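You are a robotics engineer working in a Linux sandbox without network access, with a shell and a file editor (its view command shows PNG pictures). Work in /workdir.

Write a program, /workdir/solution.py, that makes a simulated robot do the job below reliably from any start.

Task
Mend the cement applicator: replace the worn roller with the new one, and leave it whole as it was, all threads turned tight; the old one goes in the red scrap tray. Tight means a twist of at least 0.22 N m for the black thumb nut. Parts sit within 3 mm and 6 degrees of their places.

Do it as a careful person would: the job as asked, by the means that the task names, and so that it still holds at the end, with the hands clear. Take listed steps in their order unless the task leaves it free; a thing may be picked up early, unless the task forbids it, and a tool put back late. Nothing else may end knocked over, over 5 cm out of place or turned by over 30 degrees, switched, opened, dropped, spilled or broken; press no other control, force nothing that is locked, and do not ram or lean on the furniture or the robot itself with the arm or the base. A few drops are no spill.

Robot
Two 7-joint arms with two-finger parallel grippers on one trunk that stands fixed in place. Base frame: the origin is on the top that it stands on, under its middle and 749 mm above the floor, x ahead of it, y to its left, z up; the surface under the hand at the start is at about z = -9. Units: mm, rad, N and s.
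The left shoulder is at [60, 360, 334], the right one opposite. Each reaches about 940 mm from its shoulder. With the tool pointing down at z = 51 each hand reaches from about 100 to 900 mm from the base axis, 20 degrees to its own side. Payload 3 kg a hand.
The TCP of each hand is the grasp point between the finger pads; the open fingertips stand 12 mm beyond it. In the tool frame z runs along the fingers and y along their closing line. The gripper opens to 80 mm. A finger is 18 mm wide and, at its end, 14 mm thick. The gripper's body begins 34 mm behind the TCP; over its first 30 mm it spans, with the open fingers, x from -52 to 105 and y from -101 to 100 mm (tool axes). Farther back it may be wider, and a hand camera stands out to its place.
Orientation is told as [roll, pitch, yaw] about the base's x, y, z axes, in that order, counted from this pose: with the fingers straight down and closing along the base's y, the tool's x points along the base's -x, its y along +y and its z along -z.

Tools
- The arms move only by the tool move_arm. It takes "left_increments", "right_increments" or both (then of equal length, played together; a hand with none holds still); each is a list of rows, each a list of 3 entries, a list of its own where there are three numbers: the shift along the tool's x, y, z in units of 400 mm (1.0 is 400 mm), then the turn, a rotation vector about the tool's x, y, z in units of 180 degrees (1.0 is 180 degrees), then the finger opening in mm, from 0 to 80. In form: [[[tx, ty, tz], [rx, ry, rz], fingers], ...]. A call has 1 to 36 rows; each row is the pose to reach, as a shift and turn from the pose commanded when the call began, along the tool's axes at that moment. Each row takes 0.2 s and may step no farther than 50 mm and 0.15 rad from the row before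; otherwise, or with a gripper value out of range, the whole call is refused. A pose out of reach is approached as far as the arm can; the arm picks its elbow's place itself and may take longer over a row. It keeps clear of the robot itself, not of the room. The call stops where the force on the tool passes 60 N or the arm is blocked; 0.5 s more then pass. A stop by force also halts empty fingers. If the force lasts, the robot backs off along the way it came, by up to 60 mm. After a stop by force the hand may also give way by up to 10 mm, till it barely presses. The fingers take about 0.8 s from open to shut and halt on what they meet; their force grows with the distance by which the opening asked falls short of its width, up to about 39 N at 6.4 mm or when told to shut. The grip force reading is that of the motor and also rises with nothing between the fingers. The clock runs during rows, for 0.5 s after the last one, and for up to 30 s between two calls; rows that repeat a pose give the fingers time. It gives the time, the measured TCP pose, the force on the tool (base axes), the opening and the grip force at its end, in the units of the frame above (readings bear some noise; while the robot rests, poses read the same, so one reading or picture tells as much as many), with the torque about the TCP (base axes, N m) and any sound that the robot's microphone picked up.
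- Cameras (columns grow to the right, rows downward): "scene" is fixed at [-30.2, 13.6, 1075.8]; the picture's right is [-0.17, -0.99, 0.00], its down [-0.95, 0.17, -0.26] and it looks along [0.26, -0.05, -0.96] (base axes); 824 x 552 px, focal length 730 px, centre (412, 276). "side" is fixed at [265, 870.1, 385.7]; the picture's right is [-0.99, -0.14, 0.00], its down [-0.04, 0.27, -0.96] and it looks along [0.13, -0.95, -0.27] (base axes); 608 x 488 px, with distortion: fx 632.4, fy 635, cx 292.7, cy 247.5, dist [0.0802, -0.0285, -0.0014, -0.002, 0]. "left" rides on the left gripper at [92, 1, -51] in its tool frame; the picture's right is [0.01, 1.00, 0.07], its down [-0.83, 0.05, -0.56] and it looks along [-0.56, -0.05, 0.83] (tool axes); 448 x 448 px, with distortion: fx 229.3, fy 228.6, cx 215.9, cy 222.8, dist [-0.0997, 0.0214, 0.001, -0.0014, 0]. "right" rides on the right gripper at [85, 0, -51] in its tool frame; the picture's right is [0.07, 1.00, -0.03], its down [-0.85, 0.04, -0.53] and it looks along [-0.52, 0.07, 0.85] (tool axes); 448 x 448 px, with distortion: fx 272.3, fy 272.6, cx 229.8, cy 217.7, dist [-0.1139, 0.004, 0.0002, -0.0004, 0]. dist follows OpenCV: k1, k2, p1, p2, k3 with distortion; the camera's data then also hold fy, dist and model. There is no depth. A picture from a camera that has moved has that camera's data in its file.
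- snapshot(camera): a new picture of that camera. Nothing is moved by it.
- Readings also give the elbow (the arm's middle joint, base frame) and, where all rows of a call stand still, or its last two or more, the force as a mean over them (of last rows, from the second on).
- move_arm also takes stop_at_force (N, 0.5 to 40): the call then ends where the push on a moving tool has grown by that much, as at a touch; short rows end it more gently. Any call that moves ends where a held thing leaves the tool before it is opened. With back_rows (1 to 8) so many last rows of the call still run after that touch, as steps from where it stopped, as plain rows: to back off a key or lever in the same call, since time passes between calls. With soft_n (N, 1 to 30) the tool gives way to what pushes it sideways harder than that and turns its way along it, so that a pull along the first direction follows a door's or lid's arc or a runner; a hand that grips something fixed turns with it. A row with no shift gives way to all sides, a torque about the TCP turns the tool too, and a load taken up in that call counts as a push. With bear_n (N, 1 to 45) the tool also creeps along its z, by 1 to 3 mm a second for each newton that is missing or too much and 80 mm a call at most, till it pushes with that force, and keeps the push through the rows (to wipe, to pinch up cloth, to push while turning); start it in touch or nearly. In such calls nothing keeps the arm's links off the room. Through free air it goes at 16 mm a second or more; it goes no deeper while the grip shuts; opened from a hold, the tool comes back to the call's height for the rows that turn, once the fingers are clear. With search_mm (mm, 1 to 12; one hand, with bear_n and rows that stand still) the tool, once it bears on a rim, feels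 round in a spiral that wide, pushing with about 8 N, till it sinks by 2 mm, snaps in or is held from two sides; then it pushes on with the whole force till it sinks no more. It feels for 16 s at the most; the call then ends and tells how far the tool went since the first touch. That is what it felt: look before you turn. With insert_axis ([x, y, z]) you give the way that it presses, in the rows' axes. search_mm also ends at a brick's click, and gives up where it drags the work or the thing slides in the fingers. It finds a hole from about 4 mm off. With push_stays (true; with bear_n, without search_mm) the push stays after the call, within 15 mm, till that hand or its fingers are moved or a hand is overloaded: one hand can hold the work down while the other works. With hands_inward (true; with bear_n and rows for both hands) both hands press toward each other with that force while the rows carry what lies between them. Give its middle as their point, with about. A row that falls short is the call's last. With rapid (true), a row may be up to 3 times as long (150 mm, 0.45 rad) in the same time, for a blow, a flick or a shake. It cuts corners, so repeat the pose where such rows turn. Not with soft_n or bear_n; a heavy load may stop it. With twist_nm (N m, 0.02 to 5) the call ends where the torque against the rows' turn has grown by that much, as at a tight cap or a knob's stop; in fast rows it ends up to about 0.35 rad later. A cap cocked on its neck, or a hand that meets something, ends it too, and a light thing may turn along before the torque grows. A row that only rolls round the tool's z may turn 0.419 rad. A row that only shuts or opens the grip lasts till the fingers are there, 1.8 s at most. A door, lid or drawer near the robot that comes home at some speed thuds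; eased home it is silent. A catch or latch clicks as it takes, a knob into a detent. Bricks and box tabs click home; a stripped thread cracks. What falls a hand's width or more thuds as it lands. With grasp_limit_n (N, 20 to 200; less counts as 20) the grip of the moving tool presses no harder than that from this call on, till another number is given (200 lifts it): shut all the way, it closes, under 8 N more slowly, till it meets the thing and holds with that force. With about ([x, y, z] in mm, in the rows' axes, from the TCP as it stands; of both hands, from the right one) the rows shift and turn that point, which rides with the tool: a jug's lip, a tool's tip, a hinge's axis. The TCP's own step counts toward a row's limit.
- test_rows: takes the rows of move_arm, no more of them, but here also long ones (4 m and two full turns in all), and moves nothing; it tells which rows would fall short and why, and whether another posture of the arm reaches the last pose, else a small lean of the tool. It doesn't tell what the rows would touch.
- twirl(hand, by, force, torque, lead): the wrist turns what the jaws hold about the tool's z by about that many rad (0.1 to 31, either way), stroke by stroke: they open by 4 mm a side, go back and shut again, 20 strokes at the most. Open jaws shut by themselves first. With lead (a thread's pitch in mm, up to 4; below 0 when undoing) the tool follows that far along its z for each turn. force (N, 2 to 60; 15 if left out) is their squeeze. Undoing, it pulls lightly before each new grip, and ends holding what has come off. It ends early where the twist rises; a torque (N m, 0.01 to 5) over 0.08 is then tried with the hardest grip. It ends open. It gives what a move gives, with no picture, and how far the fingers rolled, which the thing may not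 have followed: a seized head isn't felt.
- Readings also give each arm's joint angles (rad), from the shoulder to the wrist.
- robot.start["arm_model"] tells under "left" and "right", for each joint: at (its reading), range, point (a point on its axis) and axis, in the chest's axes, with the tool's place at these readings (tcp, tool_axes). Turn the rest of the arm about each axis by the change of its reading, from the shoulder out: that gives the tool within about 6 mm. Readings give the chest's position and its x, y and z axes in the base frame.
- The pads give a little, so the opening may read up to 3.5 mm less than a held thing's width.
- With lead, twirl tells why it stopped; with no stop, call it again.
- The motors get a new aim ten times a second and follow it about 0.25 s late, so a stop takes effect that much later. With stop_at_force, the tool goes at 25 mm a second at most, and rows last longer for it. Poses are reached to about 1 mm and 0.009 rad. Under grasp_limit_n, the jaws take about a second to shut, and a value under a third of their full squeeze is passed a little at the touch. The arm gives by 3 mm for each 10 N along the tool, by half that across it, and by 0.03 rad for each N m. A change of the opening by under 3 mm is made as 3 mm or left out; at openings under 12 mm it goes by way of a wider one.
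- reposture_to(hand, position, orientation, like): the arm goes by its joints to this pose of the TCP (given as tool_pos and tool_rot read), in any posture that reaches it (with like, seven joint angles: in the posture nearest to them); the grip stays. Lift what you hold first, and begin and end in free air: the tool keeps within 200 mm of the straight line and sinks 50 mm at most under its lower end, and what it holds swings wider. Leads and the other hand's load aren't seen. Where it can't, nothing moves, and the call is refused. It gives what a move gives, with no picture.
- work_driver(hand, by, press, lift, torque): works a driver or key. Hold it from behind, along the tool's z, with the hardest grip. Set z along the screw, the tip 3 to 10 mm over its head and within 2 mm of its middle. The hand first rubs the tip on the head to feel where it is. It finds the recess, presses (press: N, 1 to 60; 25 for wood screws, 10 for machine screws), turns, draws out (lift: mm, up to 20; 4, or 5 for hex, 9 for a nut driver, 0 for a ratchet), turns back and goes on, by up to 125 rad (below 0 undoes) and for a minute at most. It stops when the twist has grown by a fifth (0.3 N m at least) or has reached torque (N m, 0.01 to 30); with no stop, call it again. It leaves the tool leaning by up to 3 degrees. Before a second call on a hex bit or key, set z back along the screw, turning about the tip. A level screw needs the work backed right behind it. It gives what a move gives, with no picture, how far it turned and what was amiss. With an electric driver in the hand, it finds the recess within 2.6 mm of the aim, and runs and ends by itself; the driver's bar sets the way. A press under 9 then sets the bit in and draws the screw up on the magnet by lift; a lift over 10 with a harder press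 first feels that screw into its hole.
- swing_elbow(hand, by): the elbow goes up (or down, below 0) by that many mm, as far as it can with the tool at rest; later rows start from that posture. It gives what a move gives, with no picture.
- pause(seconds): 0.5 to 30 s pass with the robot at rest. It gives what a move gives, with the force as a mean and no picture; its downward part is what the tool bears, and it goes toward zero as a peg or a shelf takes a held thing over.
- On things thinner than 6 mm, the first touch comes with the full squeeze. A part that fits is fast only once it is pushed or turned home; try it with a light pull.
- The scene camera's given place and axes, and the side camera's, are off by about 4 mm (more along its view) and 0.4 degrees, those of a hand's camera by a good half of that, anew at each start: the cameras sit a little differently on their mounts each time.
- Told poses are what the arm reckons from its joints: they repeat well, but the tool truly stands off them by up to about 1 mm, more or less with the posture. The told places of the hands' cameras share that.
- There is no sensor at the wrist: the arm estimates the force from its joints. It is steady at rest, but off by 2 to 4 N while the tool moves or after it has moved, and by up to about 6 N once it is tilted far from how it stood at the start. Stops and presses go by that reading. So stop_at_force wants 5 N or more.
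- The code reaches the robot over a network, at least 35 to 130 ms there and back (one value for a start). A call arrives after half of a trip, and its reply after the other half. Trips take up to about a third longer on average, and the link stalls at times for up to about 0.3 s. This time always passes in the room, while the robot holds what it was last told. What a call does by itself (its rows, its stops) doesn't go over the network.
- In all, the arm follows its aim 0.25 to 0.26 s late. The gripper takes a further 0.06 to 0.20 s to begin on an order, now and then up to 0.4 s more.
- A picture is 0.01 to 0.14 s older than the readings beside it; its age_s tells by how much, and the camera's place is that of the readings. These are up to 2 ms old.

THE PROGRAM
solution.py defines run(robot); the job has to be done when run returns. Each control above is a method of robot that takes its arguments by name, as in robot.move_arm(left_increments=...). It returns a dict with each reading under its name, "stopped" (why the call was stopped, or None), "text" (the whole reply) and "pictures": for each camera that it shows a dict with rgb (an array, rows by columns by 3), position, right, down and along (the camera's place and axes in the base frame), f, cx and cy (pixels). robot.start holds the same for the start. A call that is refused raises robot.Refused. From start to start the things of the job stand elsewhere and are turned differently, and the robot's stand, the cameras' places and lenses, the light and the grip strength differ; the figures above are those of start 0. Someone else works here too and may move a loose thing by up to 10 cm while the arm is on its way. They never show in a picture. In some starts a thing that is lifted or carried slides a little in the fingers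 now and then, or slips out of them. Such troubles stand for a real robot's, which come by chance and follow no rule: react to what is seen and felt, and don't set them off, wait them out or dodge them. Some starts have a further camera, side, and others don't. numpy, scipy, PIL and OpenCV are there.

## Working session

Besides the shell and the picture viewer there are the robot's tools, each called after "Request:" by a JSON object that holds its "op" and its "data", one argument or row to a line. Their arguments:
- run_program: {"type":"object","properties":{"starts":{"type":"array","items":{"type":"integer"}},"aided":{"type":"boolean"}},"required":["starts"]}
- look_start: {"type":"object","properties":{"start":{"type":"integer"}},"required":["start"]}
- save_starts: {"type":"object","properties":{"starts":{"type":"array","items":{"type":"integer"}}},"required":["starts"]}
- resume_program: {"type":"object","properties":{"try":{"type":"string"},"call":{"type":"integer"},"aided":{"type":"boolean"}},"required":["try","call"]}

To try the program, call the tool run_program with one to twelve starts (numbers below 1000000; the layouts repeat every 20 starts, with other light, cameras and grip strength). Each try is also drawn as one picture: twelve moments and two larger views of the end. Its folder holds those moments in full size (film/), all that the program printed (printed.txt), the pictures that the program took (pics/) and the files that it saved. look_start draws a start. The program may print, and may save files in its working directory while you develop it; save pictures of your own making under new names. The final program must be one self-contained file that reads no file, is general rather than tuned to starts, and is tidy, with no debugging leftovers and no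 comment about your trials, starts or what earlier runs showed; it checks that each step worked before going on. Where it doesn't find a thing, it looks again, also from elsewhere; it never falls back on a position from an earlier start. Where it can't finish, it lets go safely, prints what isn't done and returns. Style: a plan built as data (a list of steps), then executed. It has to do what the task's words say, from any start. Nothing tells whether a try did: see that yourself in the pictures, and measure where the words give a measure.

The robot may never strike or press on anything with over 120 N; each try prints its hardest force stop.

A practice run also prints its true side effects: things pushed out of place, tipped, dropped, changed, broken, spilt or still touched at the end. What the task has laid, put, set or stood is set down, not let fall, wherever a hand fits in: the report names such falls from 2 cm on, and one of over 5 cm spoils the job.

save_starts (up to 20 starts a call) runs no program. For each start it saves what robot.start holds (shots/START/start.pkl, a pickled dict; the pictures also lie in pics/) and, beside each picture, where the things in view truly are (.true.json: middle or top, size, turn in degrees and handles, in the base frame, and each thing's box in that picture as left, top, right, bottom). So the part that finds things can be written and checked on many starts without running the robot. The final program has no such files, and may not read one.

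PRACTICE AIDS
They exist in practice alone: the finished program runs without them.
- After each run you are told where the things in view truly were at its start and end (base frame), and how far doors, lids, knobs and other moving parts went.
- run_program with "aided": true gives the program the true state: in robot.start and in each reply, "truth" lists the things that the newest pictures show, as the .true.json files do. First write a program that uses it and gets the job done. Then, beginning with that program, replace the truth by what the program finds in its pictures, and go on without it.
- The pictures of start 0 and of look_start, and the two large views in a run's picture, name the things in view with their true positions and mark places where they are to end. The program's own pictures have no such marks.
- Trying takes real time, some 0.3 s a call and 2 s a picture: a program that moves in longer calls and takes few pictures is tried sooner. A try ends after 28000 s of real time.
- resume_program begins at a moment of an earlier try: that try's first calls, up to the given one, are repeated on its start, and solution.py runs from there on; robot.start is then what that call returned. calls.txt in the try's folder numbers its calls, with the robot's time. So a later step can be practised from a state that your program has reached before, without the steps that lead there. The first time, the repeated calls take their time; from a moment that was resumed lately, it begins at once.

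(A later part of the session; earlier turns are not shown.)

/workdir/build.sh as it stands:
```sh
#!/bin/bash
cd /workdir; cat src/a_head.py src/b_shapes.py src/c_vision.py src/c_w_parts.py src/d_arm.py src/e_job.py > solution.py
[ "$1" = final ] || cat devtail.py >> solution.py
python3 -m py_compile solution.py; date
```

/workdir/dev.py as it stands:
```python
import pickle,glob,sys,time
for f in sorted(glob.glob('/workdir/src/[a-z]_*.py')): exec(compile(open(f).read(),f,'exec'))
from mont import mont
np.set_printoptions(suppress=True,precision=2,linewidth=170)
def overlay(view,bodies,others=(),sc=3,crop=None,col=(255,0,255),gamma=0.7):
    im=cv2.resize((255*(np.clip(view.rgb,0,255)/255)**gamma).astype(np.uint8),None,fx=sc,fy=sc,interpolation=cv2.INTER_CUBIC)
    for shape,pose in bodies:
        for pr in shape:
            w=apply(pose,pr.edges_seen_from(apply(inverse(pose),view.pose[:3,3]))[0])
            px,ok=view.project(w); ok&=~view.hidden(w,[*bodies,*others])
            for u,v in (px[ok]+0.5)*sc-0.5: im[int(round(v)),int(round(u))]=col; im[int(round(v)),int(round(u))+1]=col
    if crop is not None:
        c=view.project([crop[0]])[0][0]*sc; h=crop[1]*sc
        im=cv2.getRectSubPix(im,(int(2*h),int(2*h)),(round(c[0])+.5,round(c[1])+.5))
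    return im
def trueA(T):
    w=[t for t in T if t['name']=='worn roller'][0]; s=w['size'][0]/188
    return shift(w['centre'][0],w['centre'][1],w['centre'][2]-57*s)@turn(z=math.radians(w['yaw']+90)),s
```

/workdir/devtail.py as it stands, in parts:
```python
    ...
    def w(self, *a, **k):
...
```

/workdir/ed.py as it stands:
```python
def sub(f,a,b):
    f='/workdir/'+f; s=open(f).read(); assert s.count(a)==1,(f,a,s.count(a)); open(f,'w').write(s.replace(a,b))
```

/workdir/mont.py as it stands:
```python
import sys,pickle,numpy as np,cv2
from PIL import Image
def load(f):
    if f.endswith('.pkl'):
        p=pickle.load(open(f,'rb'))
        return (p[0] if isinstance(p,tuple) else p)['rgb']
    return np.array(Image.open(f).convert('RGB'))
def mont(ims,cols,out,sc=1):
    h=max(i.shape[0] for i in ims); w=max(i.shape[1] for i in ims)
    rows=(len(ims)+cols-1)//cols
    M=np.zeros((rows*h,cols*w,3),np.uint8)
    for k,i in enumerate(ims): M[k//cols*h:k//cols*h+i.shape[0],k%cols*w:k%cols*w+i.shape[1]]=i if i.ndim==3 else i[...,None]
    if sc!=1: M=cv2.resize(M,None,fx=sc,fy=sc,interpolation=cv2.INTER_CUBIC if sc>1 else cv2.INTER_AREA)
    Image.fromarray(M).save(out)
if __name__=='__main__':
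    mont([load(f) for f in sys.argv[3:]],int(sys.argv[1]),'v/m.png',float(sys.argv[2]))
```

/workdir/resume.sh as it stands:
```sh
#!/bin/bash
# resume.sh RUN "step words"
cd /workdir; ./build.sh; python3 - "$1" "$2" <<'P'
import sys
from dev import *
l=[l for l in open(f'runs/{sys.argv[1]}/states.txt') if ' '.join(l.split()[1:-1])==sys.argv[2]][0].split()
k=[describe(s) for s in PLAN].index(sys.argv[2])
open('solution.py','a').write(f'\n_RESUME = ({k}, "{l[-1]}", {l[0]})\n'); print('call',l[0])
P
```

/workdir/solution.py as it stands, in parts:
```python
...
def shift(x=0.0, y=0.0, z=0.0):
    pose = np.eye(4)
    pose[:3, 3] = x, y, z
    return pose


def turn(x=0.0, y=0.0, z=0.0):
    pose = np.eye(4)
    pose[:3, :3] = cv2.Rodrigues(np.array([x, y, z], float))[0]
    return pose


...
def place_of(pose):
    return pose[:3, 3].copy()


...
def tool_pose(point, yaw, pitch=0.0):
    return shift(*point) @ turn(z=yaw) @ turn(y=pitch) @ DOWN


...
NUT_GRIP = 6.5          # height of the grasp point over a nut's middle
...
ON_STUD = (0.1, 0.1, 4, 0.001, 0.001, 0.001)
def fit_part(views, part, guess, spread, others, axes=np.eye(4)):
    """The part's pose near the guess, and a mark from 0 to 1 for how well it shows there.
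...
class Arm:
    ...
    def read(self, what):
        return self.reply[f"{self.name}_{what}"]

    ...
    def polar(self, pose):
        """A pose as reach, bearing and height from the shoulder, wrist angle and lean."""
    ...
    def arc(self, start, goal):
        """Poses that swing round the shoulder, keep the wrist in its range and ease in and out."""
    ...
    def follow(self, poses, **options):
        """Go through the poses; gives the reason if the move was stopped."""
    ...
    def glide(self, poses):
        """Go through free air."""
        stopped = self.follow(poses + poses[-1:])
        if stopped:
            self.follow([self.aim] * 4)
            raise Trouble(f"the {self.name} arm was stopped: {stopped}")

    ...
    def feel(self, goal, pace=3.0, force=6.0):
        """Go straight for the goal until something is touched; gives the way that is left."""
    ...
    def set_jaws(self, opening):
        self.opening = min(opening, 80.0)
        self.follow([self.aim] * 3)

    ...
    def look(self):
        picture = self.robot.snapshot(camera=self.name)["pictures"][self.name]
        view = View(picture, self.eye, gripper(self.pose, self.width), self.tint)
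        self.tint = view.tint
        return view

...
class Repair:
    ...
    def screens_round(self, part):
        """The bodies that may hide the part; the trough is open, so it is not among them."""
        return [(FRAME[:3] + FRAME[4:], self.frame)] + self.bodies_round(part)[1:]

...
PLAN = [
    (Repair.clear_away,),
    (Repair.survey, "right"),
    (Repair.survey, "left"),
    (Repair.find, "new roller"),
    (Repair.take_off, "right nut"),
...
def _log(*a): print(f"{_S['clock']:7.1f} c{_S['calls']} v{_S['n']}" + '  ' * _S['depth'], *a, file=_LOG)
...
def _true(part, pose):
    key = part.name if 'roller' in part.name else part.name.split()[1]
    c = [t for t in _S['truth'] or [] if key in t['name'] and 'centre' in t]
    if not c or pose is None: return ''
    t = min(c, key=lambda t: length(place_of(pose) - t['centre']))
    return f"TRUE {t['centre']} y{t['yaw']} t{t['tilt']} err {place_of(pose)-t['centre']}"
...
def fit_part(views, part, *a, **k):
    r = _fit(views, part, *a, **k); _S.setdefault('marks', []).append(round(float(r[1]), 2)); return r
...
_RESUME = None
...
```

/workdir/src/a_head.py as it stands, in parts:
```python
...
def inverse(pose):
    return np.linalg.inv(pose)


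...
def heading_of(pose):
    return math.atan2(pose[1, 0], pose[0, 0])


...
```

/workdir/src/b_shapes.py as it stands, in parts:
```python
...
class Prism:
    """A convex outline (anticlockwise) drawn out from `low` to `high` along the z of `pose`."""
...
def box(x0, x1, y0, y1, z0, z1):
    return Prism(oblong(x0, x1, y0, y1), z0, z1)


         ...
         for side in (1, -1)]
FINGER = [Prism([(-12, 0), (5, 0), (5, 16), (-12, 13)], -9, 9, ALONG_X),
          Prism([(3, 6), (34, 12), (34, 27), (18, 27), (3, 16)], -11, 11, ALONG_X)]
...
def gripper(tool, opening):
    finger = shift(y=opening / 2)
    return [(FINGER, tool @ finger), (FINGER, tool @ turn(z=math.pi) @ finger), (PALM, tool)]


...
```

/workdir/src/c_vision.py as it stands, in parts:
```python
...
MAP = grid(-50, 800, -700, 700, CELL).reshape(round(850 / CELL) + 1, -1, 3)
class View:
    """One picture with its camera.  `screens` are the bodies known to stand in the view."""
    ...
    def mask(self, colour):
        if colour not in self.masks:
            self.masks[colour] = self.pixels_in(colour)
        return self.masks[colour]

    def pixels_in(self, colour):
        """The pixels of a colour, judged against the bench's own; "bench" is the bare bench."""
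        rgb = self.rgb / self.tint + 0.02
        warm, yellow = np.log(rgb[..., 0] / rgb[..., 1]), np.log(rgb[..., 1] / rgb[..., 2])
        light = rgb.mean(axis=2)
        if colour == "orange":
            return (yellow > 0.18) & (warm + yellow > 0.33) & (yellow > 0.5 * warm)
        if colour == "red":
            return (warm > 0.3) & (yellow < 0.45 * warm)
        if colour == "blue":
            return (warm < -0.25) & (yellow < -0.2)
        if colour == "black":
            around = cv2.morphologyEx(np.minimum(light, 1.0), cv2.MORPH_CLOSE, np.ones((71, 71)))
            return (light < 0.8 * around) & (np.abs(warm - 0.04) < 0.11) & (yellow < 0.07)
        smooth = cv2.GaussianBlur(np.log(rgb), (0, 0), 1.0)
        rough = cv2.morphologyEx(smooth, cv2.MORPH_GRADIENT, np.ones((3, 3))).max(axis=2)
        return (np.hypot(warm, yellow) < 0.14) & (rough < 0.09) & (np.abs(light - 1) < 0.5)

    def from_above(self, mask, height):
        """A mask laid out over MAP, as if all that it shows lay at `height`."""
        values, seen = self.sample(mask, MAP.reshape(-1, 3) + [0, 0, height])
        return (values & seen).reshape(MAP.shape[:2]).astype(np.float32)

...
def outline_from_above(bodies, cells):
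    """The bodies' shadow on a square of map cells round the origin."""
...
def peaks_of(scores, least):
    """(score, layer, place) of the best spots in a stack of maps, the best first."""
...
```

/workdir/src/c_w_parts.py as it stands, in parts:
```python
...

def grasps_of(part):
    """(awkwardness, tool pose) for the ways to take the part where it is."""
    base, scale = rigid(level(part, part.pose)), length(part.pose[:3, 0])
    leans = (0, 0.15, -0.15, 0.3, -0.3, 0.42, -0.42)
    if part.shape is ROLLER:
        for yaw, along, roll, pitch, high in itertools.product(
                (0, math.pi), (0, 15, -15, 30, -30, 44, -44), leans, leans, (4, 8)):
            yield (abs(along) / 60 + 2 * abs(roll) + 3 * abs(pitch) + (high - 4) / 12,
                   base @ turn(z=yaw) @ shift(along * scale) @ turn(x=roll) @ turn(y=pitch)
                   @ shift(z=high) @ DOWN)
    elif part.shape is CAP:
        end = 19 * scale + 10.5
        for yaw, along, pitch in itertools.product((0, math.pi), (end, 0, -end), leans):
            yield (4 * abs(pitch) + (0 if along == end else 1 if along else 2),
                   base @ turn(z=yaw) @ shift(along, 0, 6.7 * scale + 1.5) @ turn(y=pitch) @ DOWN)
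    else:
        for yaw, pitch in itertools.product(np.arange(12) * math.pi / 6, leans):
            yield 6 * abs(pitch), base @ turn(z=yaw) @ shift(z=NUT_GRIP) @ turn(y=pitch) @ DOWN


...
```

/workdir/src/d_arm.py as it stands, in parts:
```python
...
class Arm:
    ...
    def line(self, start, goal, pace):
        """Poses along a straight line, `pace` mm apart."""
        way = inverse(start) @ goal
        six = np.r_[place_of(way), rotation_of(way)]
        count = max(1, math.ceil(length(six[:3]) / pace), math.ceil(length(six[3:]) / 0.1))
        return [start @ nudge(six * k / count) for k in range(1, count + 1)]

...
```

```bash
cd /workdir && sed -n 53,64p runs/013_start10/log.txt | sed 's/stops so far: 1, the hardest at 112 N//' | cut -c1-400; grep -h "# twirl" runs/013_start{0,10,15}/log.txt | sed 's/.*by.: \([-0-9]*\),.*rolled: \([-0-9.]*\) | strokes: \([0-9]*\).*j7/\1 \2 \3 j7/' | tr '\n' ';'; python3 - <<'E'
import json,glob
for s in range(20):
    T={}
    for f in glob.glob(f'shots/{s}/pics/*.true.json'):
        d=json.load(open(f)); d=d if isinstance(d,list) else d.get('things',d)
        for t in d: T[t['name']]=t
    print(s,*[(n[:9],T[n]['centre'],T[n]['size'] if 'leaf' in n else '',T[n]['yaw']) for n in ('applicator leaflet','worn roller','red scrap tray') if n in T])
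E
```

```text
  451.6 c113 v39   # twirl {'hand': 'left', 'by': -19, 'force': 30, 'lead': -1.25}  | stopped: the force on the tool passed its limit at 112 N (the readings are from after the stop); the commanded pose is now the measured one | fingers rolled: -16.232 | strokes: 6 [298.7, 87.5, 99.6] [-0.7, -2.4, -5.7] 27.6 j7 1.627
  451.6 c113 v39   > go_to_nut left left nut -1 
  459.8 c114 v39     # move_arm {}  [298.8, 87.5, 99.1] [-0.9, -0.2, -1.9] 43.4 j7 -1.098
  461.6 c115 v39     # move_arm {}  [298.6, 87.4, 98.9] [-0.8, -1.5, -1.0] 43.4 j7 -1.22
  462.7 c117 v40     # move_arm {}  [298.7, 87.4, 95.8] [0.3, -1.4, 0.2] 43.4 j7 -1.215
  463.7 c118 v40     # move_arm {}  [298.7, 87.4, 95.8] [0.2, -1.3, 0.2] 43.4 j7 -1.215
  464.7 c119 v40     # move_arm {}  [298.5, 87.6, 97.0] [0.0, -0.4, -0.6] 43.4 j7 -1.216
  464.7 c119 v40   < go_to_nut 3.76 [298.55  87.52  89.69] y-4.9 zx0.0 zy0.0 marks n4 max0.86 last0.18 TRUE [298.0, 87.0, 90.0] y-114.0 t0 err [ 0.55  0.52 -0.31]
  533.6 c120 v40   # twirl {'hand': 'left', 'by': -19, 'force': 30, 'lead': -1.25}  | fingers rolled: -15.307 | strokes: 6 [300.7, 85.6, 93.9] [-0.3, -1.8, -1.9] 46.1 j7 0.927
  533.6 c120 v40   > go_to_nut left left nut -1 
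  540.6 c121 v40     # move_arm {}  [298.9, 86.9, 93.6] [-0.3, -1.2, 0.0] 43.1 j7 -1.213
  541.8 c123 v41     # move_arm {}  [298.9, 87.5, 99.0] [-1.4, 0.0, 0.0] 43.1 j7 -1.225
-19 -16.93 6 j7 2.082;-19 -16.93 6 j7 2.07;-19 -10.647 4 j7 2.082;-19 -15.359 6 j7 1.461;-19 -15.882 6 j7 1.868;-19 -12.741 5 j7 1.805;-19 -16.93 6 j7 2.072;-19 -16.93 6 j7 2.068;-19 -4.363 2 j7 2.079;-19 -16.232 6 j7 1.627;-19 -15.307 6 j7 0.927;-19 -5.847 3 j7 0.909;-19 -16.93 6 j7 2.073;-19 -16.93 6 j7 2.075;-19 -7.505 3 j7 2.077;-19 -16.057 6 j7 1.829;-19 -16.057 6 j7 1.784;-19 -16.057 6 j7 1.656;9 9.006 4 j7 -1.405;19 19.007 7 j7 -1.991;19 18.012 9 j7 -0.091;19 0.244 3 j7 0.771;19 0.471 3 j7 0.517;3 0.628 2 j7 0.464;9 9.006 4 j7 -2.129;19 19.007 7 j7 -2.381;19 18.396 9 j7 -0.855;19 0.035 3 j7 0.593;19 0.017 3 j7 0.538;3 0.017 2 j7 0.497;0 ('applicato', [606.0, 49.0, 113.0], [389.0, 178.0, 246.0], -91.0) ('worn roll', [335.0, 17.0, 48.0], '', -91.0) ('red scrap', [329.0, -276.0, 10.0], '', -87.0)
1 ('applicato', [615.0, 121.0, 119.0], [404.0, 185.0, 255.0], -73.0) ('worn roll', [298.0, 50.0, 50.0], '', -88.0) ('red scrap', [305.0, -232.0, 12.0], '', -84.0)
2 ('applicato', [644.0, -113.0, 125.0], [415.0, 190.0, 262.0], -83.0) ('worn roll', [281.0, 6.0, 50.0], '', -88.0) ('red scrap', [308.0, -281.0, 14.0], '', -87.0)
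3 ('applicato', [586.0, -88.0, 120.0], [396.0, 182.0, 250.0], -93.0) ('worn roll', [326.0, 29.0, 54.0], '', -96.0) ('red scrap', [333.0, -238.0, 15.0], '', -82.0)
4 ('applicato', [567.0, 0.0, 130.0], [416.0, 191.0, 263.0], -107.0) ('worn roll', [332.0, 59.0, 53.0], '', -96.0)
5 ('applicato', [648.0, 94.0, 121.0], [415.0, 190.0, 262.0], -95.0) ('worn roll', [328.0, 34.0, 52.0], '', -84.0) ('red scrap', [371.0, -259.0, 9.0], '', -73.0)
6 ('applicato', [677.0, -92.0, 134.0], [444.0, 204.0, 281.0], -81.0) ('worn roll', [345.0, -67.0, 48.0], '', -85.0) ('red scrap', [396.0, -347.0, 12.0], '', -90.0)
7 ('applicato', [684.0, 84.0, 122.0], [388.0, 178.0, 245.0], -89.0) ('worn roll', [323.0, 68.0, 55.0], '', -93.0) ('red scrap', [336.0, -213.0, 20.0], '', -97.0)
8 ('applicato', [577.0, -126.0, 129.0], [421.0, 193.0, 266.0], -103.0) ('worn roll', [309.0, -41.0, 53.0], '', -93.0) ('red scrap', [320.0, -330.0, 16.0], '', -105.0)
9 ('applicato', [613.0, 109.0, 139.0], [444.0, 204.0, 281.0], -95.0) ('worn roll', [260.0, 41.0, 56.0], '', -96.0)
10 ('applicato', [545.0, -6.0, 140.0], [454.0, 208.0, 287.0], -100.0) ('worn roll', [268.0, 14.0, 55.0], '', -95.0)
11 ('applicato', [629.0, -28.0, 138.0], [441.0, 202.0, 279.0], -88.0) ('worn roll', [298.0, 61.0, 55.0], '', -95.0) ('red scrap', [309.0, -214.0, 20.0], '', -100.0)
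12 ('applicato', [550.0, -49.0, 129.0], [418.0, 192.0, 264.0], -95.0) ('worn roll', [300.0, 16.0, 56.0], '', -89.0) ('red scrap', [341.0, -252.0, 18.0], '', -85.0)
13 ('applicato', [690.0, -86.0, 134.0], [444.0, 203.0, 280.0], -85.0) ('worn roll', [317.0, 9.0, 48.0], '', -87.0) ('red scrap', [342.0, -246.0, 13.0], '', -94.0)
14 ('applicato', [628.0, 48.0, 125.0], [409.0, 187.0, 258.0], -78.0) ('worn roll', [327.0, -37.0, 54.0], '', -96.0) ('red scrap', [313.0, -299.0, 15.0], '', -85.0)
15 ('applicato', [672.0, -93.0, 131.0], [444.0, 203.0, 280.0], -92.0) ('worn roll', [305.0, 21.0, 53.0], '', -93.0) ('red scrap', [327.0, -242.0, 12.0], '', -103.0)
16 ('applicato', [669.0, -2.0, 129.0], [412.0, 189.0, 260.0], -84.0) ('worn roll', [304.0, 88.0, 59.0], '', -86.0) ('red scrap', [368.0, -182.0, 18.0], '', -99.0)
17 ('applicato', [600.0, -97.0, 132.0], [425.0, 195.0, 269.0], -97.0) ('worn roll', [294.0, 1.0, 57.0], '', -97.0)
18 ('applicato', [593.0, 138.0, 132.0], [424.0, 194.0, 268.0], -73.0) ('worn roll', [331.0, 18.0, 55.0], '', -90.0) ('red scrap', [340.0, -243.0, 19.0], '', -75.0)
19 ('applicato', [628.0, 6.0, 122.0], [390.0, 179.0, 246.0], -101.0) ('worn roll', [310.0, -70.0, 60.0], '', -88.0) ('red scrap', [340.0, -330.0, 19.0], '', -80.0)
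```

```bash
cd /workdir && ./resume.sh 013_start10 "take off left nut" && cat >> solution.py <<'E'
def experiment(self):
    arm=self.arms['left']; nut=self.parts['left nut']; robot=self.robot
    def show(t): _log(t, arm.read('tool_pos'), 'w', arm.width, 'F', arm.read('wrist_force'), 'T', arm.read('ft_torque'), np.array(arm.read('joint angles')), 'wrist %.2f'%arm.polar(arm.pose)[3], arm.read('elbow')[2])
    show('start')
    arm.reply=robot.swing_elbow(hand='left',by=300); show('swing')
    p=place_of(arm.frame@nut.seat)+[0,0,NUT_GRIP+0.5]; b=arm.polar(tool_pose(p,0))[1]
    def at(w,dz=0): return tool_pose(p+[0,0,dz], b+w)
    lo,hi=-3.1,1.5
    arm.opening=43; arm.glide(arm.arc(arm.aim,at(lo))); show('lo')
    def height():
        seat=arm.frame@nut.seat; view, others = arm.look(), self.screens_round(nut)
        pose, mark = max((fit_part([view], nut, shift(z=z) @ seat, ON_STUD, others) for z in (0, 4, 8, 12)), key=lambda fit: fit[1])
        _log('height %.2f mark %.2f'%(pose[2,3]-seat[2,3],mark), _true(nut,pose)); return pose[2,3]-seat[2,3]
    h=height()
    for k in range(12):
        arm.glide([at(lo,h)]); arm.set_jaws(0); show('shut')
        arm.follow([at(w,h) for w in np.linspace(lo,hi,13)[1:]]+[at(hi,h)]); show('turned')
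        if h>5.5:
            arm.follow([at(hi,h+z) for z in (2,3,4,5,6,7,8)],stop_at_force=8); show('pulled')
            if arm.pose[2,3]>p[2]+h+7: break
            arm.glide([at(hi,h+1)])
        arm.set_jaws(43)
        arm.follow([at(w,h) for w in np.linspace(hi,lo,13)]); show('back')
        h=height()
    height()
    arm.feel(at(hi,3),pace=1.5); show('on tip'); h=arm.pose[2,3]-p[2]
    for k in range(13):
        arm.follow([at(w,h-(hi-w)*0.2-(0.5 if k==0 else 0)) for w in np.linspace(hi,lo,33)]+[at(lo,h-1)]*0, twist_nm=0.2); show('turned'); st=arm.reply['stopped']
        if st: break
        arm.set_jaws(43)
        arm.glide(arm.arc(arm.aim,at(hi,h-1)))
        h=height(); arm.glide([at(hi,h)]); arm.set_jaws(0)
    for k in range(12):
        arm.follow([arm.aim@turn(z=0.04)]*3); show('creep')
    arm.set_jaws(43); show('open'); height()
PLAN[:]=[(experiment,)]*(_RESUME[0]+1)
E
```

```text
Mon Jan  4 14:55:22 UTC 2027
call 101
```

Request:
{"op": "resume_program", "data": {
  "try": "013_start10",
  "call": 112,
  "aided": true
}}

```text
start 10: the program ran to its end; ended at 719 s after 133 calls; force stops 0; side effects: the hand isn't clear of applicator cap; picture: runs/014_start10/film.png
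truly, at the start (base frame, mm): new roller middle [95.0, 184.0, 19.0], turned 22.0 degrees; bearing cap middle [274.0, 89.0, 70.0], turned -95.0 degrees; bearing cap middle [261.0, -62.0, 70.0], turned -95.0 degrees; black thumb nut middle [298.0, 87.0, 87.0], turned 18.0 degrees; black thumb nut middle [285.0, -64.0, 86.0], turned -95.0 degrees; worn roller middle [268.0, 14.0, 55.0], turned -95.0 degrees; applicator scrap top [275.0, -271.0, 0.0], turned -101.0 degrees; applicator leaflet middle [545.0, -6.0, 140.0], turned -100.0 degrees; sealed thinner tin middle [644.0, -520.0, 61.0], turned 21.0 degrees; roller rest middle [272.0, 297.0, 19.0], turned -55.0 degrees
truly, at the end (base frame, mm): new roller middle [95.0, 184.0, 19.0], turned 22.0 degrees; bearing cap middle [274.0, 89.0, 70.0], turned -95.0 degrees; bearing cap middle [261.0, -62.0, 70.0], turned -95.0 degrees; black thumb nut middle [298.0, 87.0, 86.0], turned 50.0 degrees; black thumb nut middle [433.0, 337.0, 6.0], turned -132.0 degrees; worn roller middle [268.0, 14.0, 55.0], turned -95.0 degrees; applicator scrap top [275.0, -271.0, 0.0], turned -101.0 degrees; roller rest middle [272.0, 297.0, 19.0], turned -55.0 degrees; applicator leaflet middle [545.0, -6.0, 140.0], turned -100.0 degrees; waist insert middle [101.0, -174.0, 4.0], turned -74.0 degrees; red scrap tray middle [275.0, -271.0, 16.0], turned -101.0 degrees; sealed thinner tin middle [644.0, -520.0, 61.0], turned 21.0 degrees
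The applicator is mended, and the worn roller is in the scrap tray.
```

```bash
cd /workdir && cut -c1-230 runs/014_start10/log.txt | sed 's/ c[0-9]* v[0-9]*//' | awk 'NR<14 || !/ shut | back /'
```

```text
  383.9 STEP experiment cpu 0
  383.9 start [298.4, 87.6, 93.4] w 44.0 F [-1.1, 0.1, -0.3] T [-0.01, -0.09, -0.16] [ 2.29 -0.84 -1.71  2.72 -1.34  0.86 -1.15] wrist -2.04 535.0
  385.8 # swing_elbow {'hand': 'left', 'by': 300} left hand out of reach, approached as far as the arm can: row 1 [298.5, 87.5, 93.2] [0.1, -1.6, -1.5] 44.0 j7 -1.639
  385.8 swing [298.5, 87.5, 93.2] w 44.0 F [0.1, -1.6, -1.5] T [0.12, 0.08, -0.12] [ 2.54 -0.18 -1.83  2.81 -0.57  0.32 -1.64] wrist -2.04 641.0
  388.9 lo [299.3, 87.1, 92.9] w 44.0 F [-1.8, -0.8, -1.8] T [0.03, -0.2, -0.12] [ 2.44 -0.36 -1.79  2.77 -0.9   0.46 -2.47] wrist -3.11 623.1
  388.9 height 0.56 mark 0.93 TRUE [298.0, 87.0, 87.0] y18.0 t0 err [ 0.46  0.41 -0.51]
  391.7 shut [298.9, 86.8, 93.0] w 27.5 F [-4.5, -2.4, 1.2] T [0.41, -0.48, -0.14] [ 2.44 -0.36 -1.79  2.77 -0.9   0.46 -2.47] wrist -3.10 623.1
  394.9 turned [298.1, 87.0, 93.5] w 27.5 F [-0.6, -5.4, -7.0] T [0.13, 0.29, -0.07] [ 2.78 -0.07 -1.98  2.84 -0.22  0.28  1.66] wrist 1.50 646.9
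  400.1 back [298.9, 87.4, 93.4] w 42.5 F [-0.7, -1.3, -1.4] T [0.08, 0.06, -0.09] [ 2.3  -0.85 -1.71  2.72 -1.34  0.87 -2.22] wrist -3.11 533.0
  400.1 height 1.50 mark 0.87 TRUE [298.0, 87.0, 88.0] y-75.0 t0 err [ 0.4   0.35 -0.56]
  402.9 shut [298.6, 86.8, 94.4] w 28.1 F [-2.5, -2.7, -1.4] T [-0.01, 0.03, -0.05] [ 2.3  -0.85 -1.71  2.72 -1.34  0.87 -2.22] wrist -3.10 533.9
  406.1 turned [298.0, 87.1, 95.2] w 27.5 F [-10.4, 4.1, 17.4] T [0.06, 0.16, -0.13] [ 2.59 -0.11 -1.83  2.83 -0.38  0.3   1.77] wrist 1.51 646.1
  411.2 back [298.9, 87.0, 94.3] w 42.5 F [-1.1, 0.1, -1.5] T [0.1, -0.17, -0.03] [ 2.3  -0.86 -1.71  2.72 -1.34  0.88 -2.22] wrist -3.11 532.1
  411.2 height 2.49 mark 0.91 TRUE [298.0, 87.0, 88.0] y-164.0 t0 err [0.41 0.37 0.42]
  417.2 turned [298.3, 86.9, 95.8] w 27.5 F [-13.9, 7.2, 20.9] T [-0.08, -0.11, -0.08] [ 2.57 -0.11 -1.8   2.83 -0.36  0.31  1.75] wrist 1.50 646.0
  422.4 height 3.40 mark 0.91 TRUE [298.0, 87.0, 89.0] y106.0 t0 err [0.44 0.39 0.33]
  428.4 turned [298.5, 87.2, 96.8] w 27.5 F [-13.7, 10.9, 20.9] T [0.01, 0.04, -0.08] [ 2.55 -0.1  -1.78  2.83 -0.33  0.31  1.74] wrist 1.51 647.0
  434.2 height 4.47 mark 0.94 TRUE [298.0, 87.0, 90.0] y16.0 t0 err [0.44 0.38 0.41]
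  440.7 turned [298.3, 87.0, 98.0] w 27.5 F [-11.3, 9.9, 20.2] T [0.34, 0.3, -0.09] [ 2.52 -0.1  -1.74  2.83 -0.32  0.31  1.73] wrist 1.50 647.1
  446.1 height 5.38 mark 0.95 TRUE [298.0, 87.0, 91.0] y-74.0 t0 err [0.46 0.4  0.31]
  452.2 turned [298.6, 87.3, 99.0] w 27.5 F [-9.6, 11.1, 22.8] T [0.05, 0.15, -0.11] [ 2.47 -0.1  -1.7   2.83 -0.32  0.32  1.73] wrist 1.50 647.0
  458.1 height 6.29 mark 0.96 TRUE [298.0, 87.0, 92.0] y-164.0 t0 err [0.45 0.39 0.23]
  464.0 turned [298.3, 87.0, 99.6] w 27.5 F [-13.9, 7.9, 22.3] T [0.17, 0.12, -0.17] [ 2.45 -0.1  -1.68  2.83 -0.31  0.32  1.72] wrist 1.51 648.1
  465.1 # move_arm {'stop_at_force': 8} stopped in row 2 (left hand): touch [298.2, 87.1, 99.7] [0.1, -1.8, -0.1] 27.5 j7 1.719
  465.1 pulled [298.2, 87.1, 99.7] w 27.5 F [0.1, -1.8, -0.1] T [0.14, 0.07, -0.16] [ 2.44 -0.1  -1.67  2.83 -0.31  0.32  1.72] wrist 1.50 648.2
  471.0 height 7.08 mark 0.95 TRUE [298.0, 87.0, 93.0] y105.0 t0 err [0.49 0.43 0.01]
  476.9 turned [298.7, 86.9, 100.7] w 27.5 F [-9.3, 5.7, 14.2] T [-0.06, -0.11, -0.16] [ 2.41 -0.1  -1.64  2.83 -0.33  0.32  1.73] wrist 1.49 648.2
  478.9 pulled [299.5, 88.0, 107.6] w 27.5 F [1.9, -0.3, -1.0] T [0.04, 0.23, -0.21] [ 2.15 -0.11 -1.39  2.84 -0.34  0.34  1.73] wrist 1.49 649.8
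  478.9 height 15.51 mark 0.87 TRUE [299.0, 88.0, 101.0] y15.0 t0 err [-0.42 -0.48  0.45]
  480.6 # move_arm {'stop_at_force': 6.0} stopped in row 5 (left hand): touch [299.4, 87.6, 104.1] [-0.9, -2.6, -0.1] 27.5 j7 1.649
  481.7 # move_arm {'stop_at_force': 6.0} stopped in row 2 (left hand): touch [299.2, 87.4, 103.8] [-0.2, 0.2, 0.6] 27.5 j7 1.642
  481.7 on tip [299.2, 87.4, 103.8] w 27.5 F [-0.2, 0.2, 0.6] T [0.02, 0.13, -0.17] [ 2.2  -0.07 -1.4   2.84 -0.21  0.32  1.64] wrist 1.49 649.9
  488.9 turned [298.0, 87.5, 102.0] w 27.5 F [1.1, -0.3, -0.3] T [-0.06, 0.1, -0.17] [ 2.28 -0.8  -1.67  2.73 -1.29  0.84 -2.24] wrist -3.10 548.0
  502.2 height 7.71 mark 0.89 TRUE [298.0, 87.0, 94.0] y112.0 t0 err [ 0.55  0.48 -0.35]
  513.3 turned [298.4, 87.1, 100.2] w 27.5 F [-4.1, -7.9, -1.3] T [0.4, -0.23, -0.07] [ 2.29 -0.71 -1.69  2.73 -1.23  0.75 -2.27] wrist -3.10 567.1
  526.5 height 6.91 mark 0.90 TRUE [298.0, 87.0, 93.0] y-160.0 t0 err [ 0.54  0.48 -0.15]
  537.0 turned [298.0, 87.5, 99.3] w 27.5 F [-1.1, -1.9, 0.0] T [0.03, 0.08, -0.05] [ 2.29 -0.79 -1.69  2.73 -1.28  0.82 -2.24] wrist -3.10 550.1
  550.1 height 6.02 mark 0.88 TRUE [298.0, 87.0, 92.0] y-69.0 t0 err [ 0.55  0.46 -0.05]
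  560.5 turned [297.9, 87.6, 98.7] w 27.5 F [-4.6, 0.2, -0.5] T [0.04, -0.01, -0.17] [ 2.29 -0.8  -1.69  2.73 -1.29  0.83 -2.24] wrist -3.10 547.2
  573.8 height 5.06 mark 0.91 TRUE [298.0, 87.0, 91.0] y20.0 t0 err [0.53 0.5  0.  ]
  583.5 turned [297.6, 87.9, 97.2] w 27.5 F [-4.4, 1.2, 0.3] T [-0.04, 0.04, -0.15] [ 2.29 -0.82 -1.7   2.72 -1.31  0.85 -2.23] wrist -3.10 541.2
  596.7 height 4.19 mark 0.88 TRUE [298.0, 87.0, 90.0] y110.0 t0 err [0.5  0.53 0.13]
  610.6 turned [297.7, 87.8, 96.1] w 27.5 F [-5.3, 0.1, 0.0] T [-0.03, -0.14, -0.07] [ 2.29 -0.82 -1.7   2.72 -1.31  0.85 -2.23] wrist -3.10 541.1
  624.1 height 2.89 mark 0.83 TRUE [298.0, 87.0, 89.0] y-159.0 t0 err [ 0.5   0.53 -0.18]
  634.9 turned [298.2, 87.3, 95.4] w 27.4 F [-1.7, -1.4, 1.2] T [0.16, -0.14, -0.16] [ 2.29 -0.83 -1.71  2.72 -1.33  0.86 -2.22] wrist -3.10 537.8
  648.0 height 2.09 mark 0.85 TRUE [298.0, 87.0, 88.0] y-69.0 t0 err [0.51 0.53 0.02]
  659.4 turned [297.6, 87.8, 94.9] w 27.5 F [-4.2, -0.1, 1.2] T [-0.05, 0.03, -0.11] [ 2.29 -0.83 -1.71  2.72 -1.32  0.86 -2.22] wrist -3.10 539.1
  672.6 height 0.87 mark 0.89 TRUE [298.0, 87.0, 87.0] y21.0 t0 err [ 0.51  0.53 -0.19]
  685.7 turned [297.9, 87.7, 92.8] w 27.5 F [-5.0, -2.8, -0.3] T [0.17, -0.21, -0.01] [ 2.3  -0.84 -1.71  2.72 -1.33  0.86 -2.22] wrist -3.10 536.0
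  698.9 height 0.03 mark 0.90 TRUE [298.0, 87.0, 86.0] y111.0 t0 err [ 0.51  0.51 -0.03]
  703.2 # move_arm {'twist_nm': 0.2} stopped in row 6 (left hand): the torque grew by the amount asked; the commanded pose is now the measured one [299.1, 87.3, 93.5] [-0.2, -2.5, -1.4] 27.5 j7 1.375
  703.2 turned [299.1, 87.3, 93.5] w 27.5 F [-0.2, -2.5, -1.4] T [0.34, 0.17, -0.12] [ 2.54 -0.19 -1.83  2.81 -0.59  0.34  1.38] wrist 0.96 640.8
  704.4 creep [299.1, 87.2, 93.5] w 27.5 F [0.1, -1.7, 1.8] T [0.59, 0.06, 0.05] [ 2.54 -0.19 -1.83  2.81 -0.59  0.34  1.36] wrist 0.94 640.0
  705.6 creep [299.1, 87.2, 93.5] w 27.5 F [-1.3, 0.4, 3.2] T [-0.26, -0.04, 0.13] [ 2.53 -0.2  -1.83  2.81 -0.61  0.34  1.33] wrist 0.90 640.1
  706.8 creep [299.1, 87.2, 93.5] w 27.5 F [-0.6, 1.9, 0.1] T [-0.18, 0.14, 0.2] [ 2.53 -0.2  -1.83  2.81 -0.62  0.34  1.3 ] wrist 0.86 638.9
  708.0 creep [299.1, 87.2, 93.5] w 27.5 F [-2.3, 0.0, 1.5] T [-0.03, -0.11, 0.11] [ 2.52 -0.21 -1.82  2.81 -0.64  0.35  1.27] wrist 0.82 639.0
  709.2 creep [299.0, 87.0, 93.4] w 27.5 F [0.4, -1.9, 0.6] T [0.13, -0.04, 0.41] [ 2.52 -0.21 -1.82  2.8  -0.65  0.35  1.24] wrist 0.78 638.1
  710.4 creep [299.0, 87.0, 93.4] w 27.5 F [-0.3, 0.9, -0.9] T [-0.68, 0.12, 0.17] [ 2.51 -0.22 -1.82  2.8  -0.67  0.35  1.21] wrist 0.74 637.9
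  711.6 creep [299.1, 87.0, 93.4] w 27.5 F [-0.1, -1.5, 1.4] T [0.12, 0.21, 0.4] [ 2.51 -0.23 -1.82  2.8  -0.68  0.36  1.19] wrist 0.71 636.9
  712.8 creep [299.1, 87.0, 93.4] w 27.5 F [-1.4, -3.5, -0.2] T [0.51, -0.12, 0.45] [ 2.5  -0.23 -1.81  2.8  -0.69  0.36  1.15] wrist 0.66 637.1
  714.0 creep [299.1, 86.9, 93.4] w 27.5 F [-0.5, 0.6, 0.9] T [-0.32, 0.22, 0.06] [ 2.5  -0.24 -1.81  2.8  -0.7   0.36  1.13] wrist 0.63 636.0
  715.1 creep [299.1, 86.9, 93.3] w 27.5 F [-2.6, -1.8, 2.1] T [0.63, -0.23, 0.32] [ 2.49 -0.25 -1.81  2.8  -0.72  0.37  1.1 ] wrist 0.59 635.7
  716.3 creep [299.1, 86.9, 93.3] w 27.6 F [-1.3, -1.8, 1.7] T [0.6, -0.09, 0.42] [ 2.49 -0.26 -1.81  2.79 -0.73  0.38  1.07] wrist 0.55 635.1
  717.5 creep [299.1, 86.8, 93.3] w 27.6 F [-0.8, -1.3, 2.4] T [-0.02, 0.23, 0.28] [ 2.48 -0.26 -1.81  2.79 -0.74  0.38  1.04] wrist 0.51 634.1
  719.1 open [299.1, 86.8, 93.3] w 42.6 F [0.7, -2.0, 0.8] T [0.28, 0.14, -0.17] [ 2.48 -0.26 -1.81  2.79 -0.75  0.38  1.02] wrist 0.49 634.0
  719.1 height 0.13 mark 0.96 TRUE [298.0, 87.0, 86.0] y50.0 t0 err [0.53 0.54 0.07]
  719.1 END
```

```bash
cd /workdir && cat >> dev.py <<'E'
def load_views(run, only=None):
    f=open(f'/workdir/runs/{run}/views.pkl','rb'); out={}; n=0
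    while True:
        try: d=pickle.load(f)
        except EOFError: break
        n+=1
        if only is not None and n not in only: continue
        pic=dict(d['pic']); pic['rgb']=cv2.imdecode(pic['rgb'],1)
        v=View(pic,d['eye'],gripper(d['tool'],d['width']),d['tint']); v.d=d; out[n]=v
    return out
E
cat > t_leaf.py <<'E'
from dev import *
ims=[]
for run in ['013_start10','013_start4','013_start0','013_start15']:
    V=load_views(run,[1,10,21,22])
    for n in (10,21,22):
        v=V[n]; t=[t for t in v.d['truth'] if 'leaflet' in t['name']][0]; W,D,H=t['size']
        pose=shift(*t['centre'])@turn(z=math.radians(t['yaw']+90))
        sh=[Prism([(-D/2,-H/2),(D/2,-H/2),(D/2,H/2)],-W/2,W/2,turn(x=math.pi/2))]
        ims.append(overlay(v,[(sh,pose)],sc=1,gamma=1))
mont(ims,4,'v/m.png',0.85)
E
python3 t_leaf.py
```

```text
Traceback (most recent call last):
  File "/workdir/t_leaf.py", line 6, in <module>
    v=V[n]; t=[t for t in v.d['truth'] if 'leaflet' in t['name']][0]; W,D,H=t['size']
              ~~~~~~~~~~~~~~~~~~~~~~~~~~~~~~~~~~~~~~~~~~~~~~~~~~~^^^
IndexError: list index out of range
```

View /workdir/v/m.png

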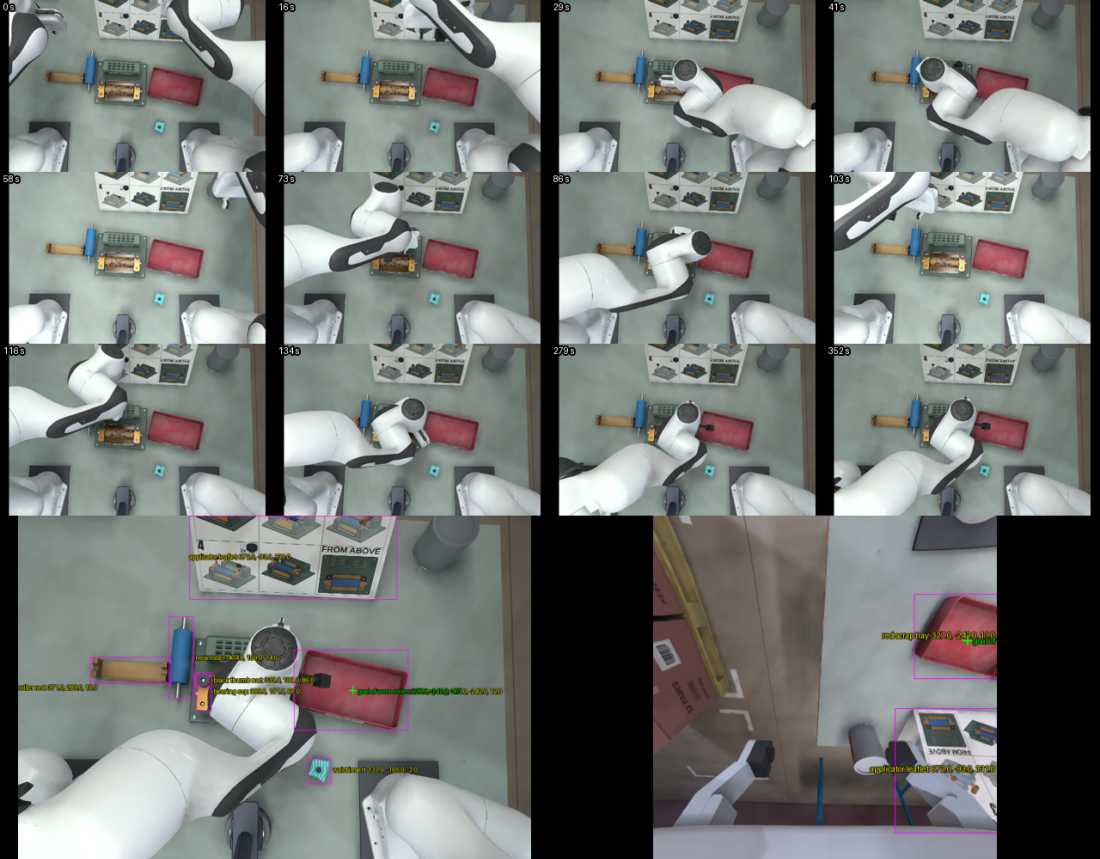

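```bash
cd /workdir && sed -i "s/t=\[t for t in v.d\['truth'\] if/t=[t for w in V.values() for t in w.d['truth'] if/" t_leaf.py && python3 t_leaf.py
```

```text
(no output)
```

View /workdir/v/m.png

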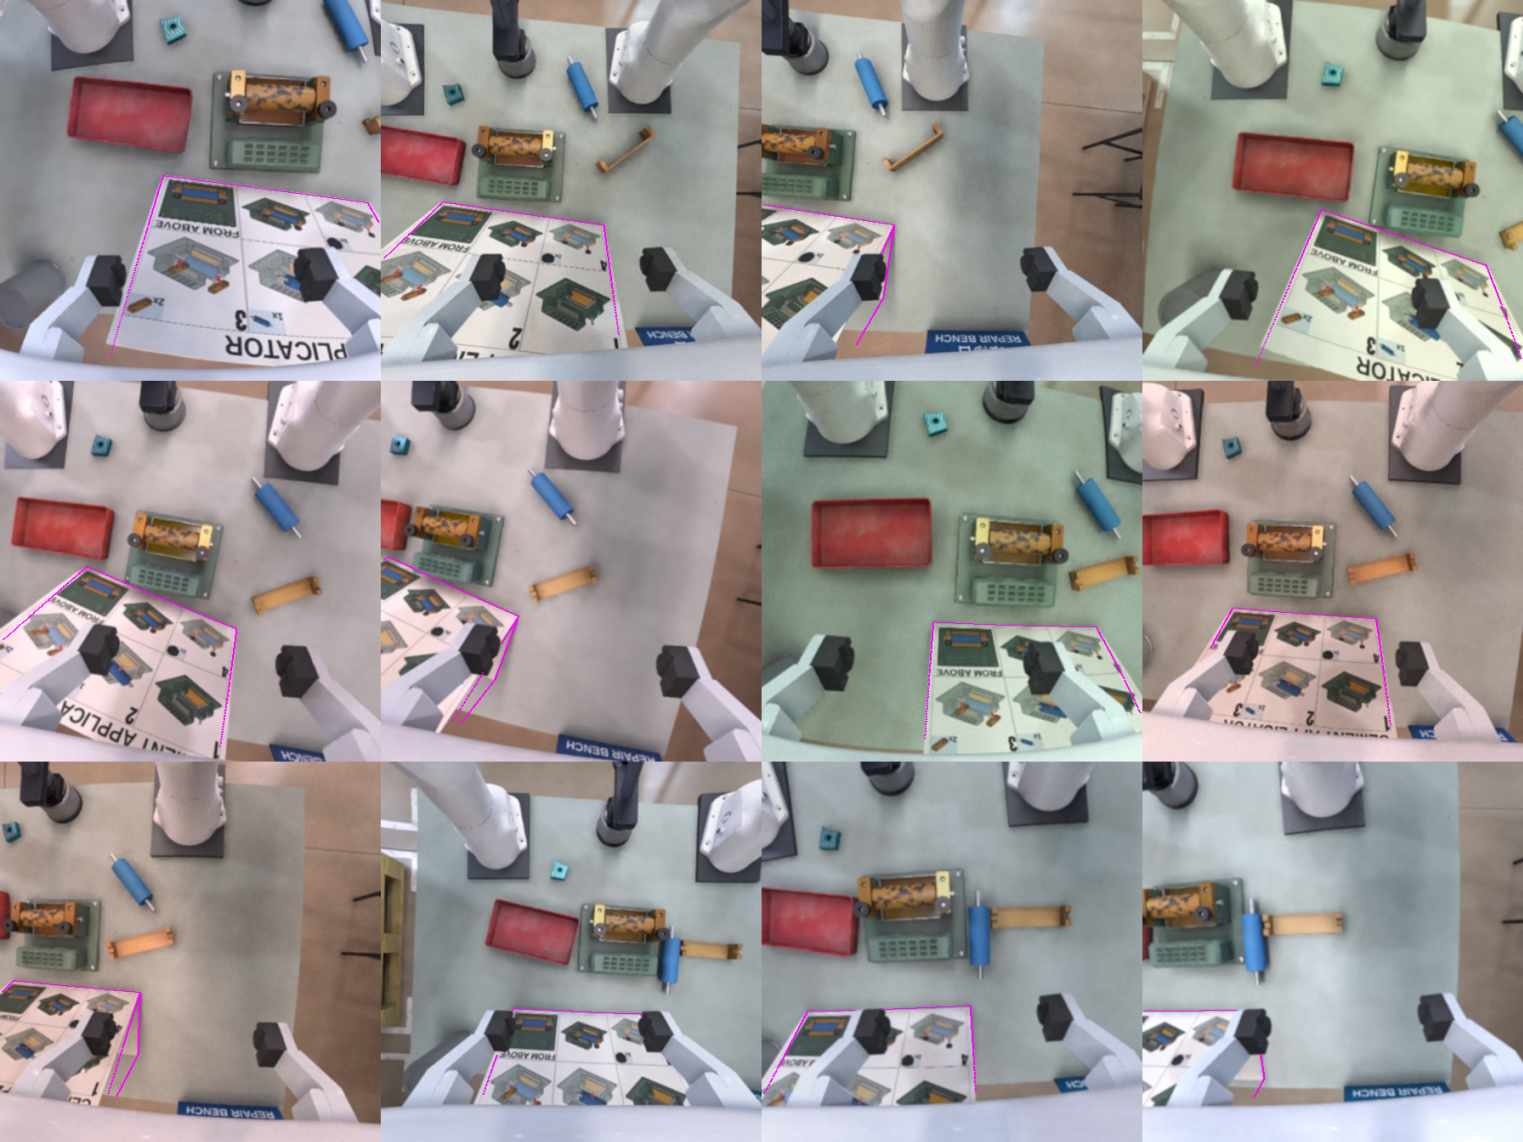

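```bash
cd /workdir && python3 - <<'E'
from ed import sub
sub('src/b_shapes.py','''FINGER = [''','''HULL = [box(-40, 130, -100, 100, 0, 99)]
LEAFLET = [Prism([(0, 0), (210, 0), (190, 290)], -240, 240, turn(x=math.pi / 2))]
FINGER = [''')
sub('src/c_vision.py','''        if colour == "black":''','''        if colour == "white":
            around = cv2.erode(cv2.blur(light, (3, 3)), np.ones((11, 11)))
            return (light > 1.15 * np.maximum(around, 0.8)) & (np.hypot(warm, yellow) < 0.2)
        if colour == "black":''')
sub('src/c_w_parts.py','''def grasps_of(part):''','''def leaflet_in(views, frame):
    """The pose of the leaflet's foot, a long white edge beyond the applicator, or None."""
    layout = np.max([view.from_above(view.mask("white"), frame[2, 3])
                     * np.roll(view.from_above(~view.mask("white"), frame[2, 3]), 3, axis=0)
                     for view in views], axis=0)
    layout = cv2.dilate(layout, np.ones((3, 1))) * (MAP[..., 0] > frame[0, 3] + 40)
    yaws = np.arange(-0.6, 0.61, 0.015)
    lines = [outline_from_above([([box(0, 1, -210, 210, 0, 1)], turn(z=yaw))], 90) for yaw in yaws]
    peaks = peaks_of(np.array([cv2.filter2D(layout, -1, line / line.sum()) for line in lines]), 0.5)
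    if not peaks:
        return None
    _, layer, (x, y, _) = min((peak for peak in peaks if peak[0] > 0.9 * peaks[0][0]),
                              key=lambda peak: peak[2][0] - 300 * peak[0])
    return shift(x, y, frame[2, 3]) @ turn(z=yaws[layer])


def grasps_of(part):''')
E
cat > t_leaf.py <<'E'
from dev import *
ims=[]
for run in ['013_start10','013_start4','013_start0','013_start15','013_start3','013_start5']:
    V=load_views(run,[1,10,21,22]); t=[t for w in V.values() for t in w.d['truth'] if 'leaflet' in t['name']][0]; W,D,H=t['size']
    pose=shift(*t['centre'])@turn(z=math.radians(t['yaw']+90))@shift(-D/2,0,-H/2)
    t0=time.time(); p=leaflet_in([V[10],V[21]],V[21].d['frame'])
    print(run,None if p is None else (place_of(inverse(pose)@p),57.3*heading_of(inverse(pose)@p)),time.time()-t0)
    for n in (10,21): ims.append(V[n].mask('white').astype(np.uint8)*255)
mont(ims,6,'v/m.png',0.5)
E
python3 t_leaf.py
```

```text
013_start10 (array([  2.59, -29.56,  -0.17]), 0.5462366139275325) 1.4084103107452393
013_start4 (array([  2.34, -44.17,  -0.37]), -1.0482477563232202) 1.4176526069641113
013_start0 (array([ 5.58, -5.46,  1.02]), 0.1405736613927818) 1.4173097610473633
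013_start15 (array([  2.57, -17.96,  -0.13]), -0.5783526772144689) 1.4459552764892578
013_start3 (array([ 5.09, -4.  , -0.09]), 0.421720984178282) 1.5165181159973145
013_start5 (array([1.61, 0.36, 0.05]), -0.1566316930362193) 1.4744348526000977
```

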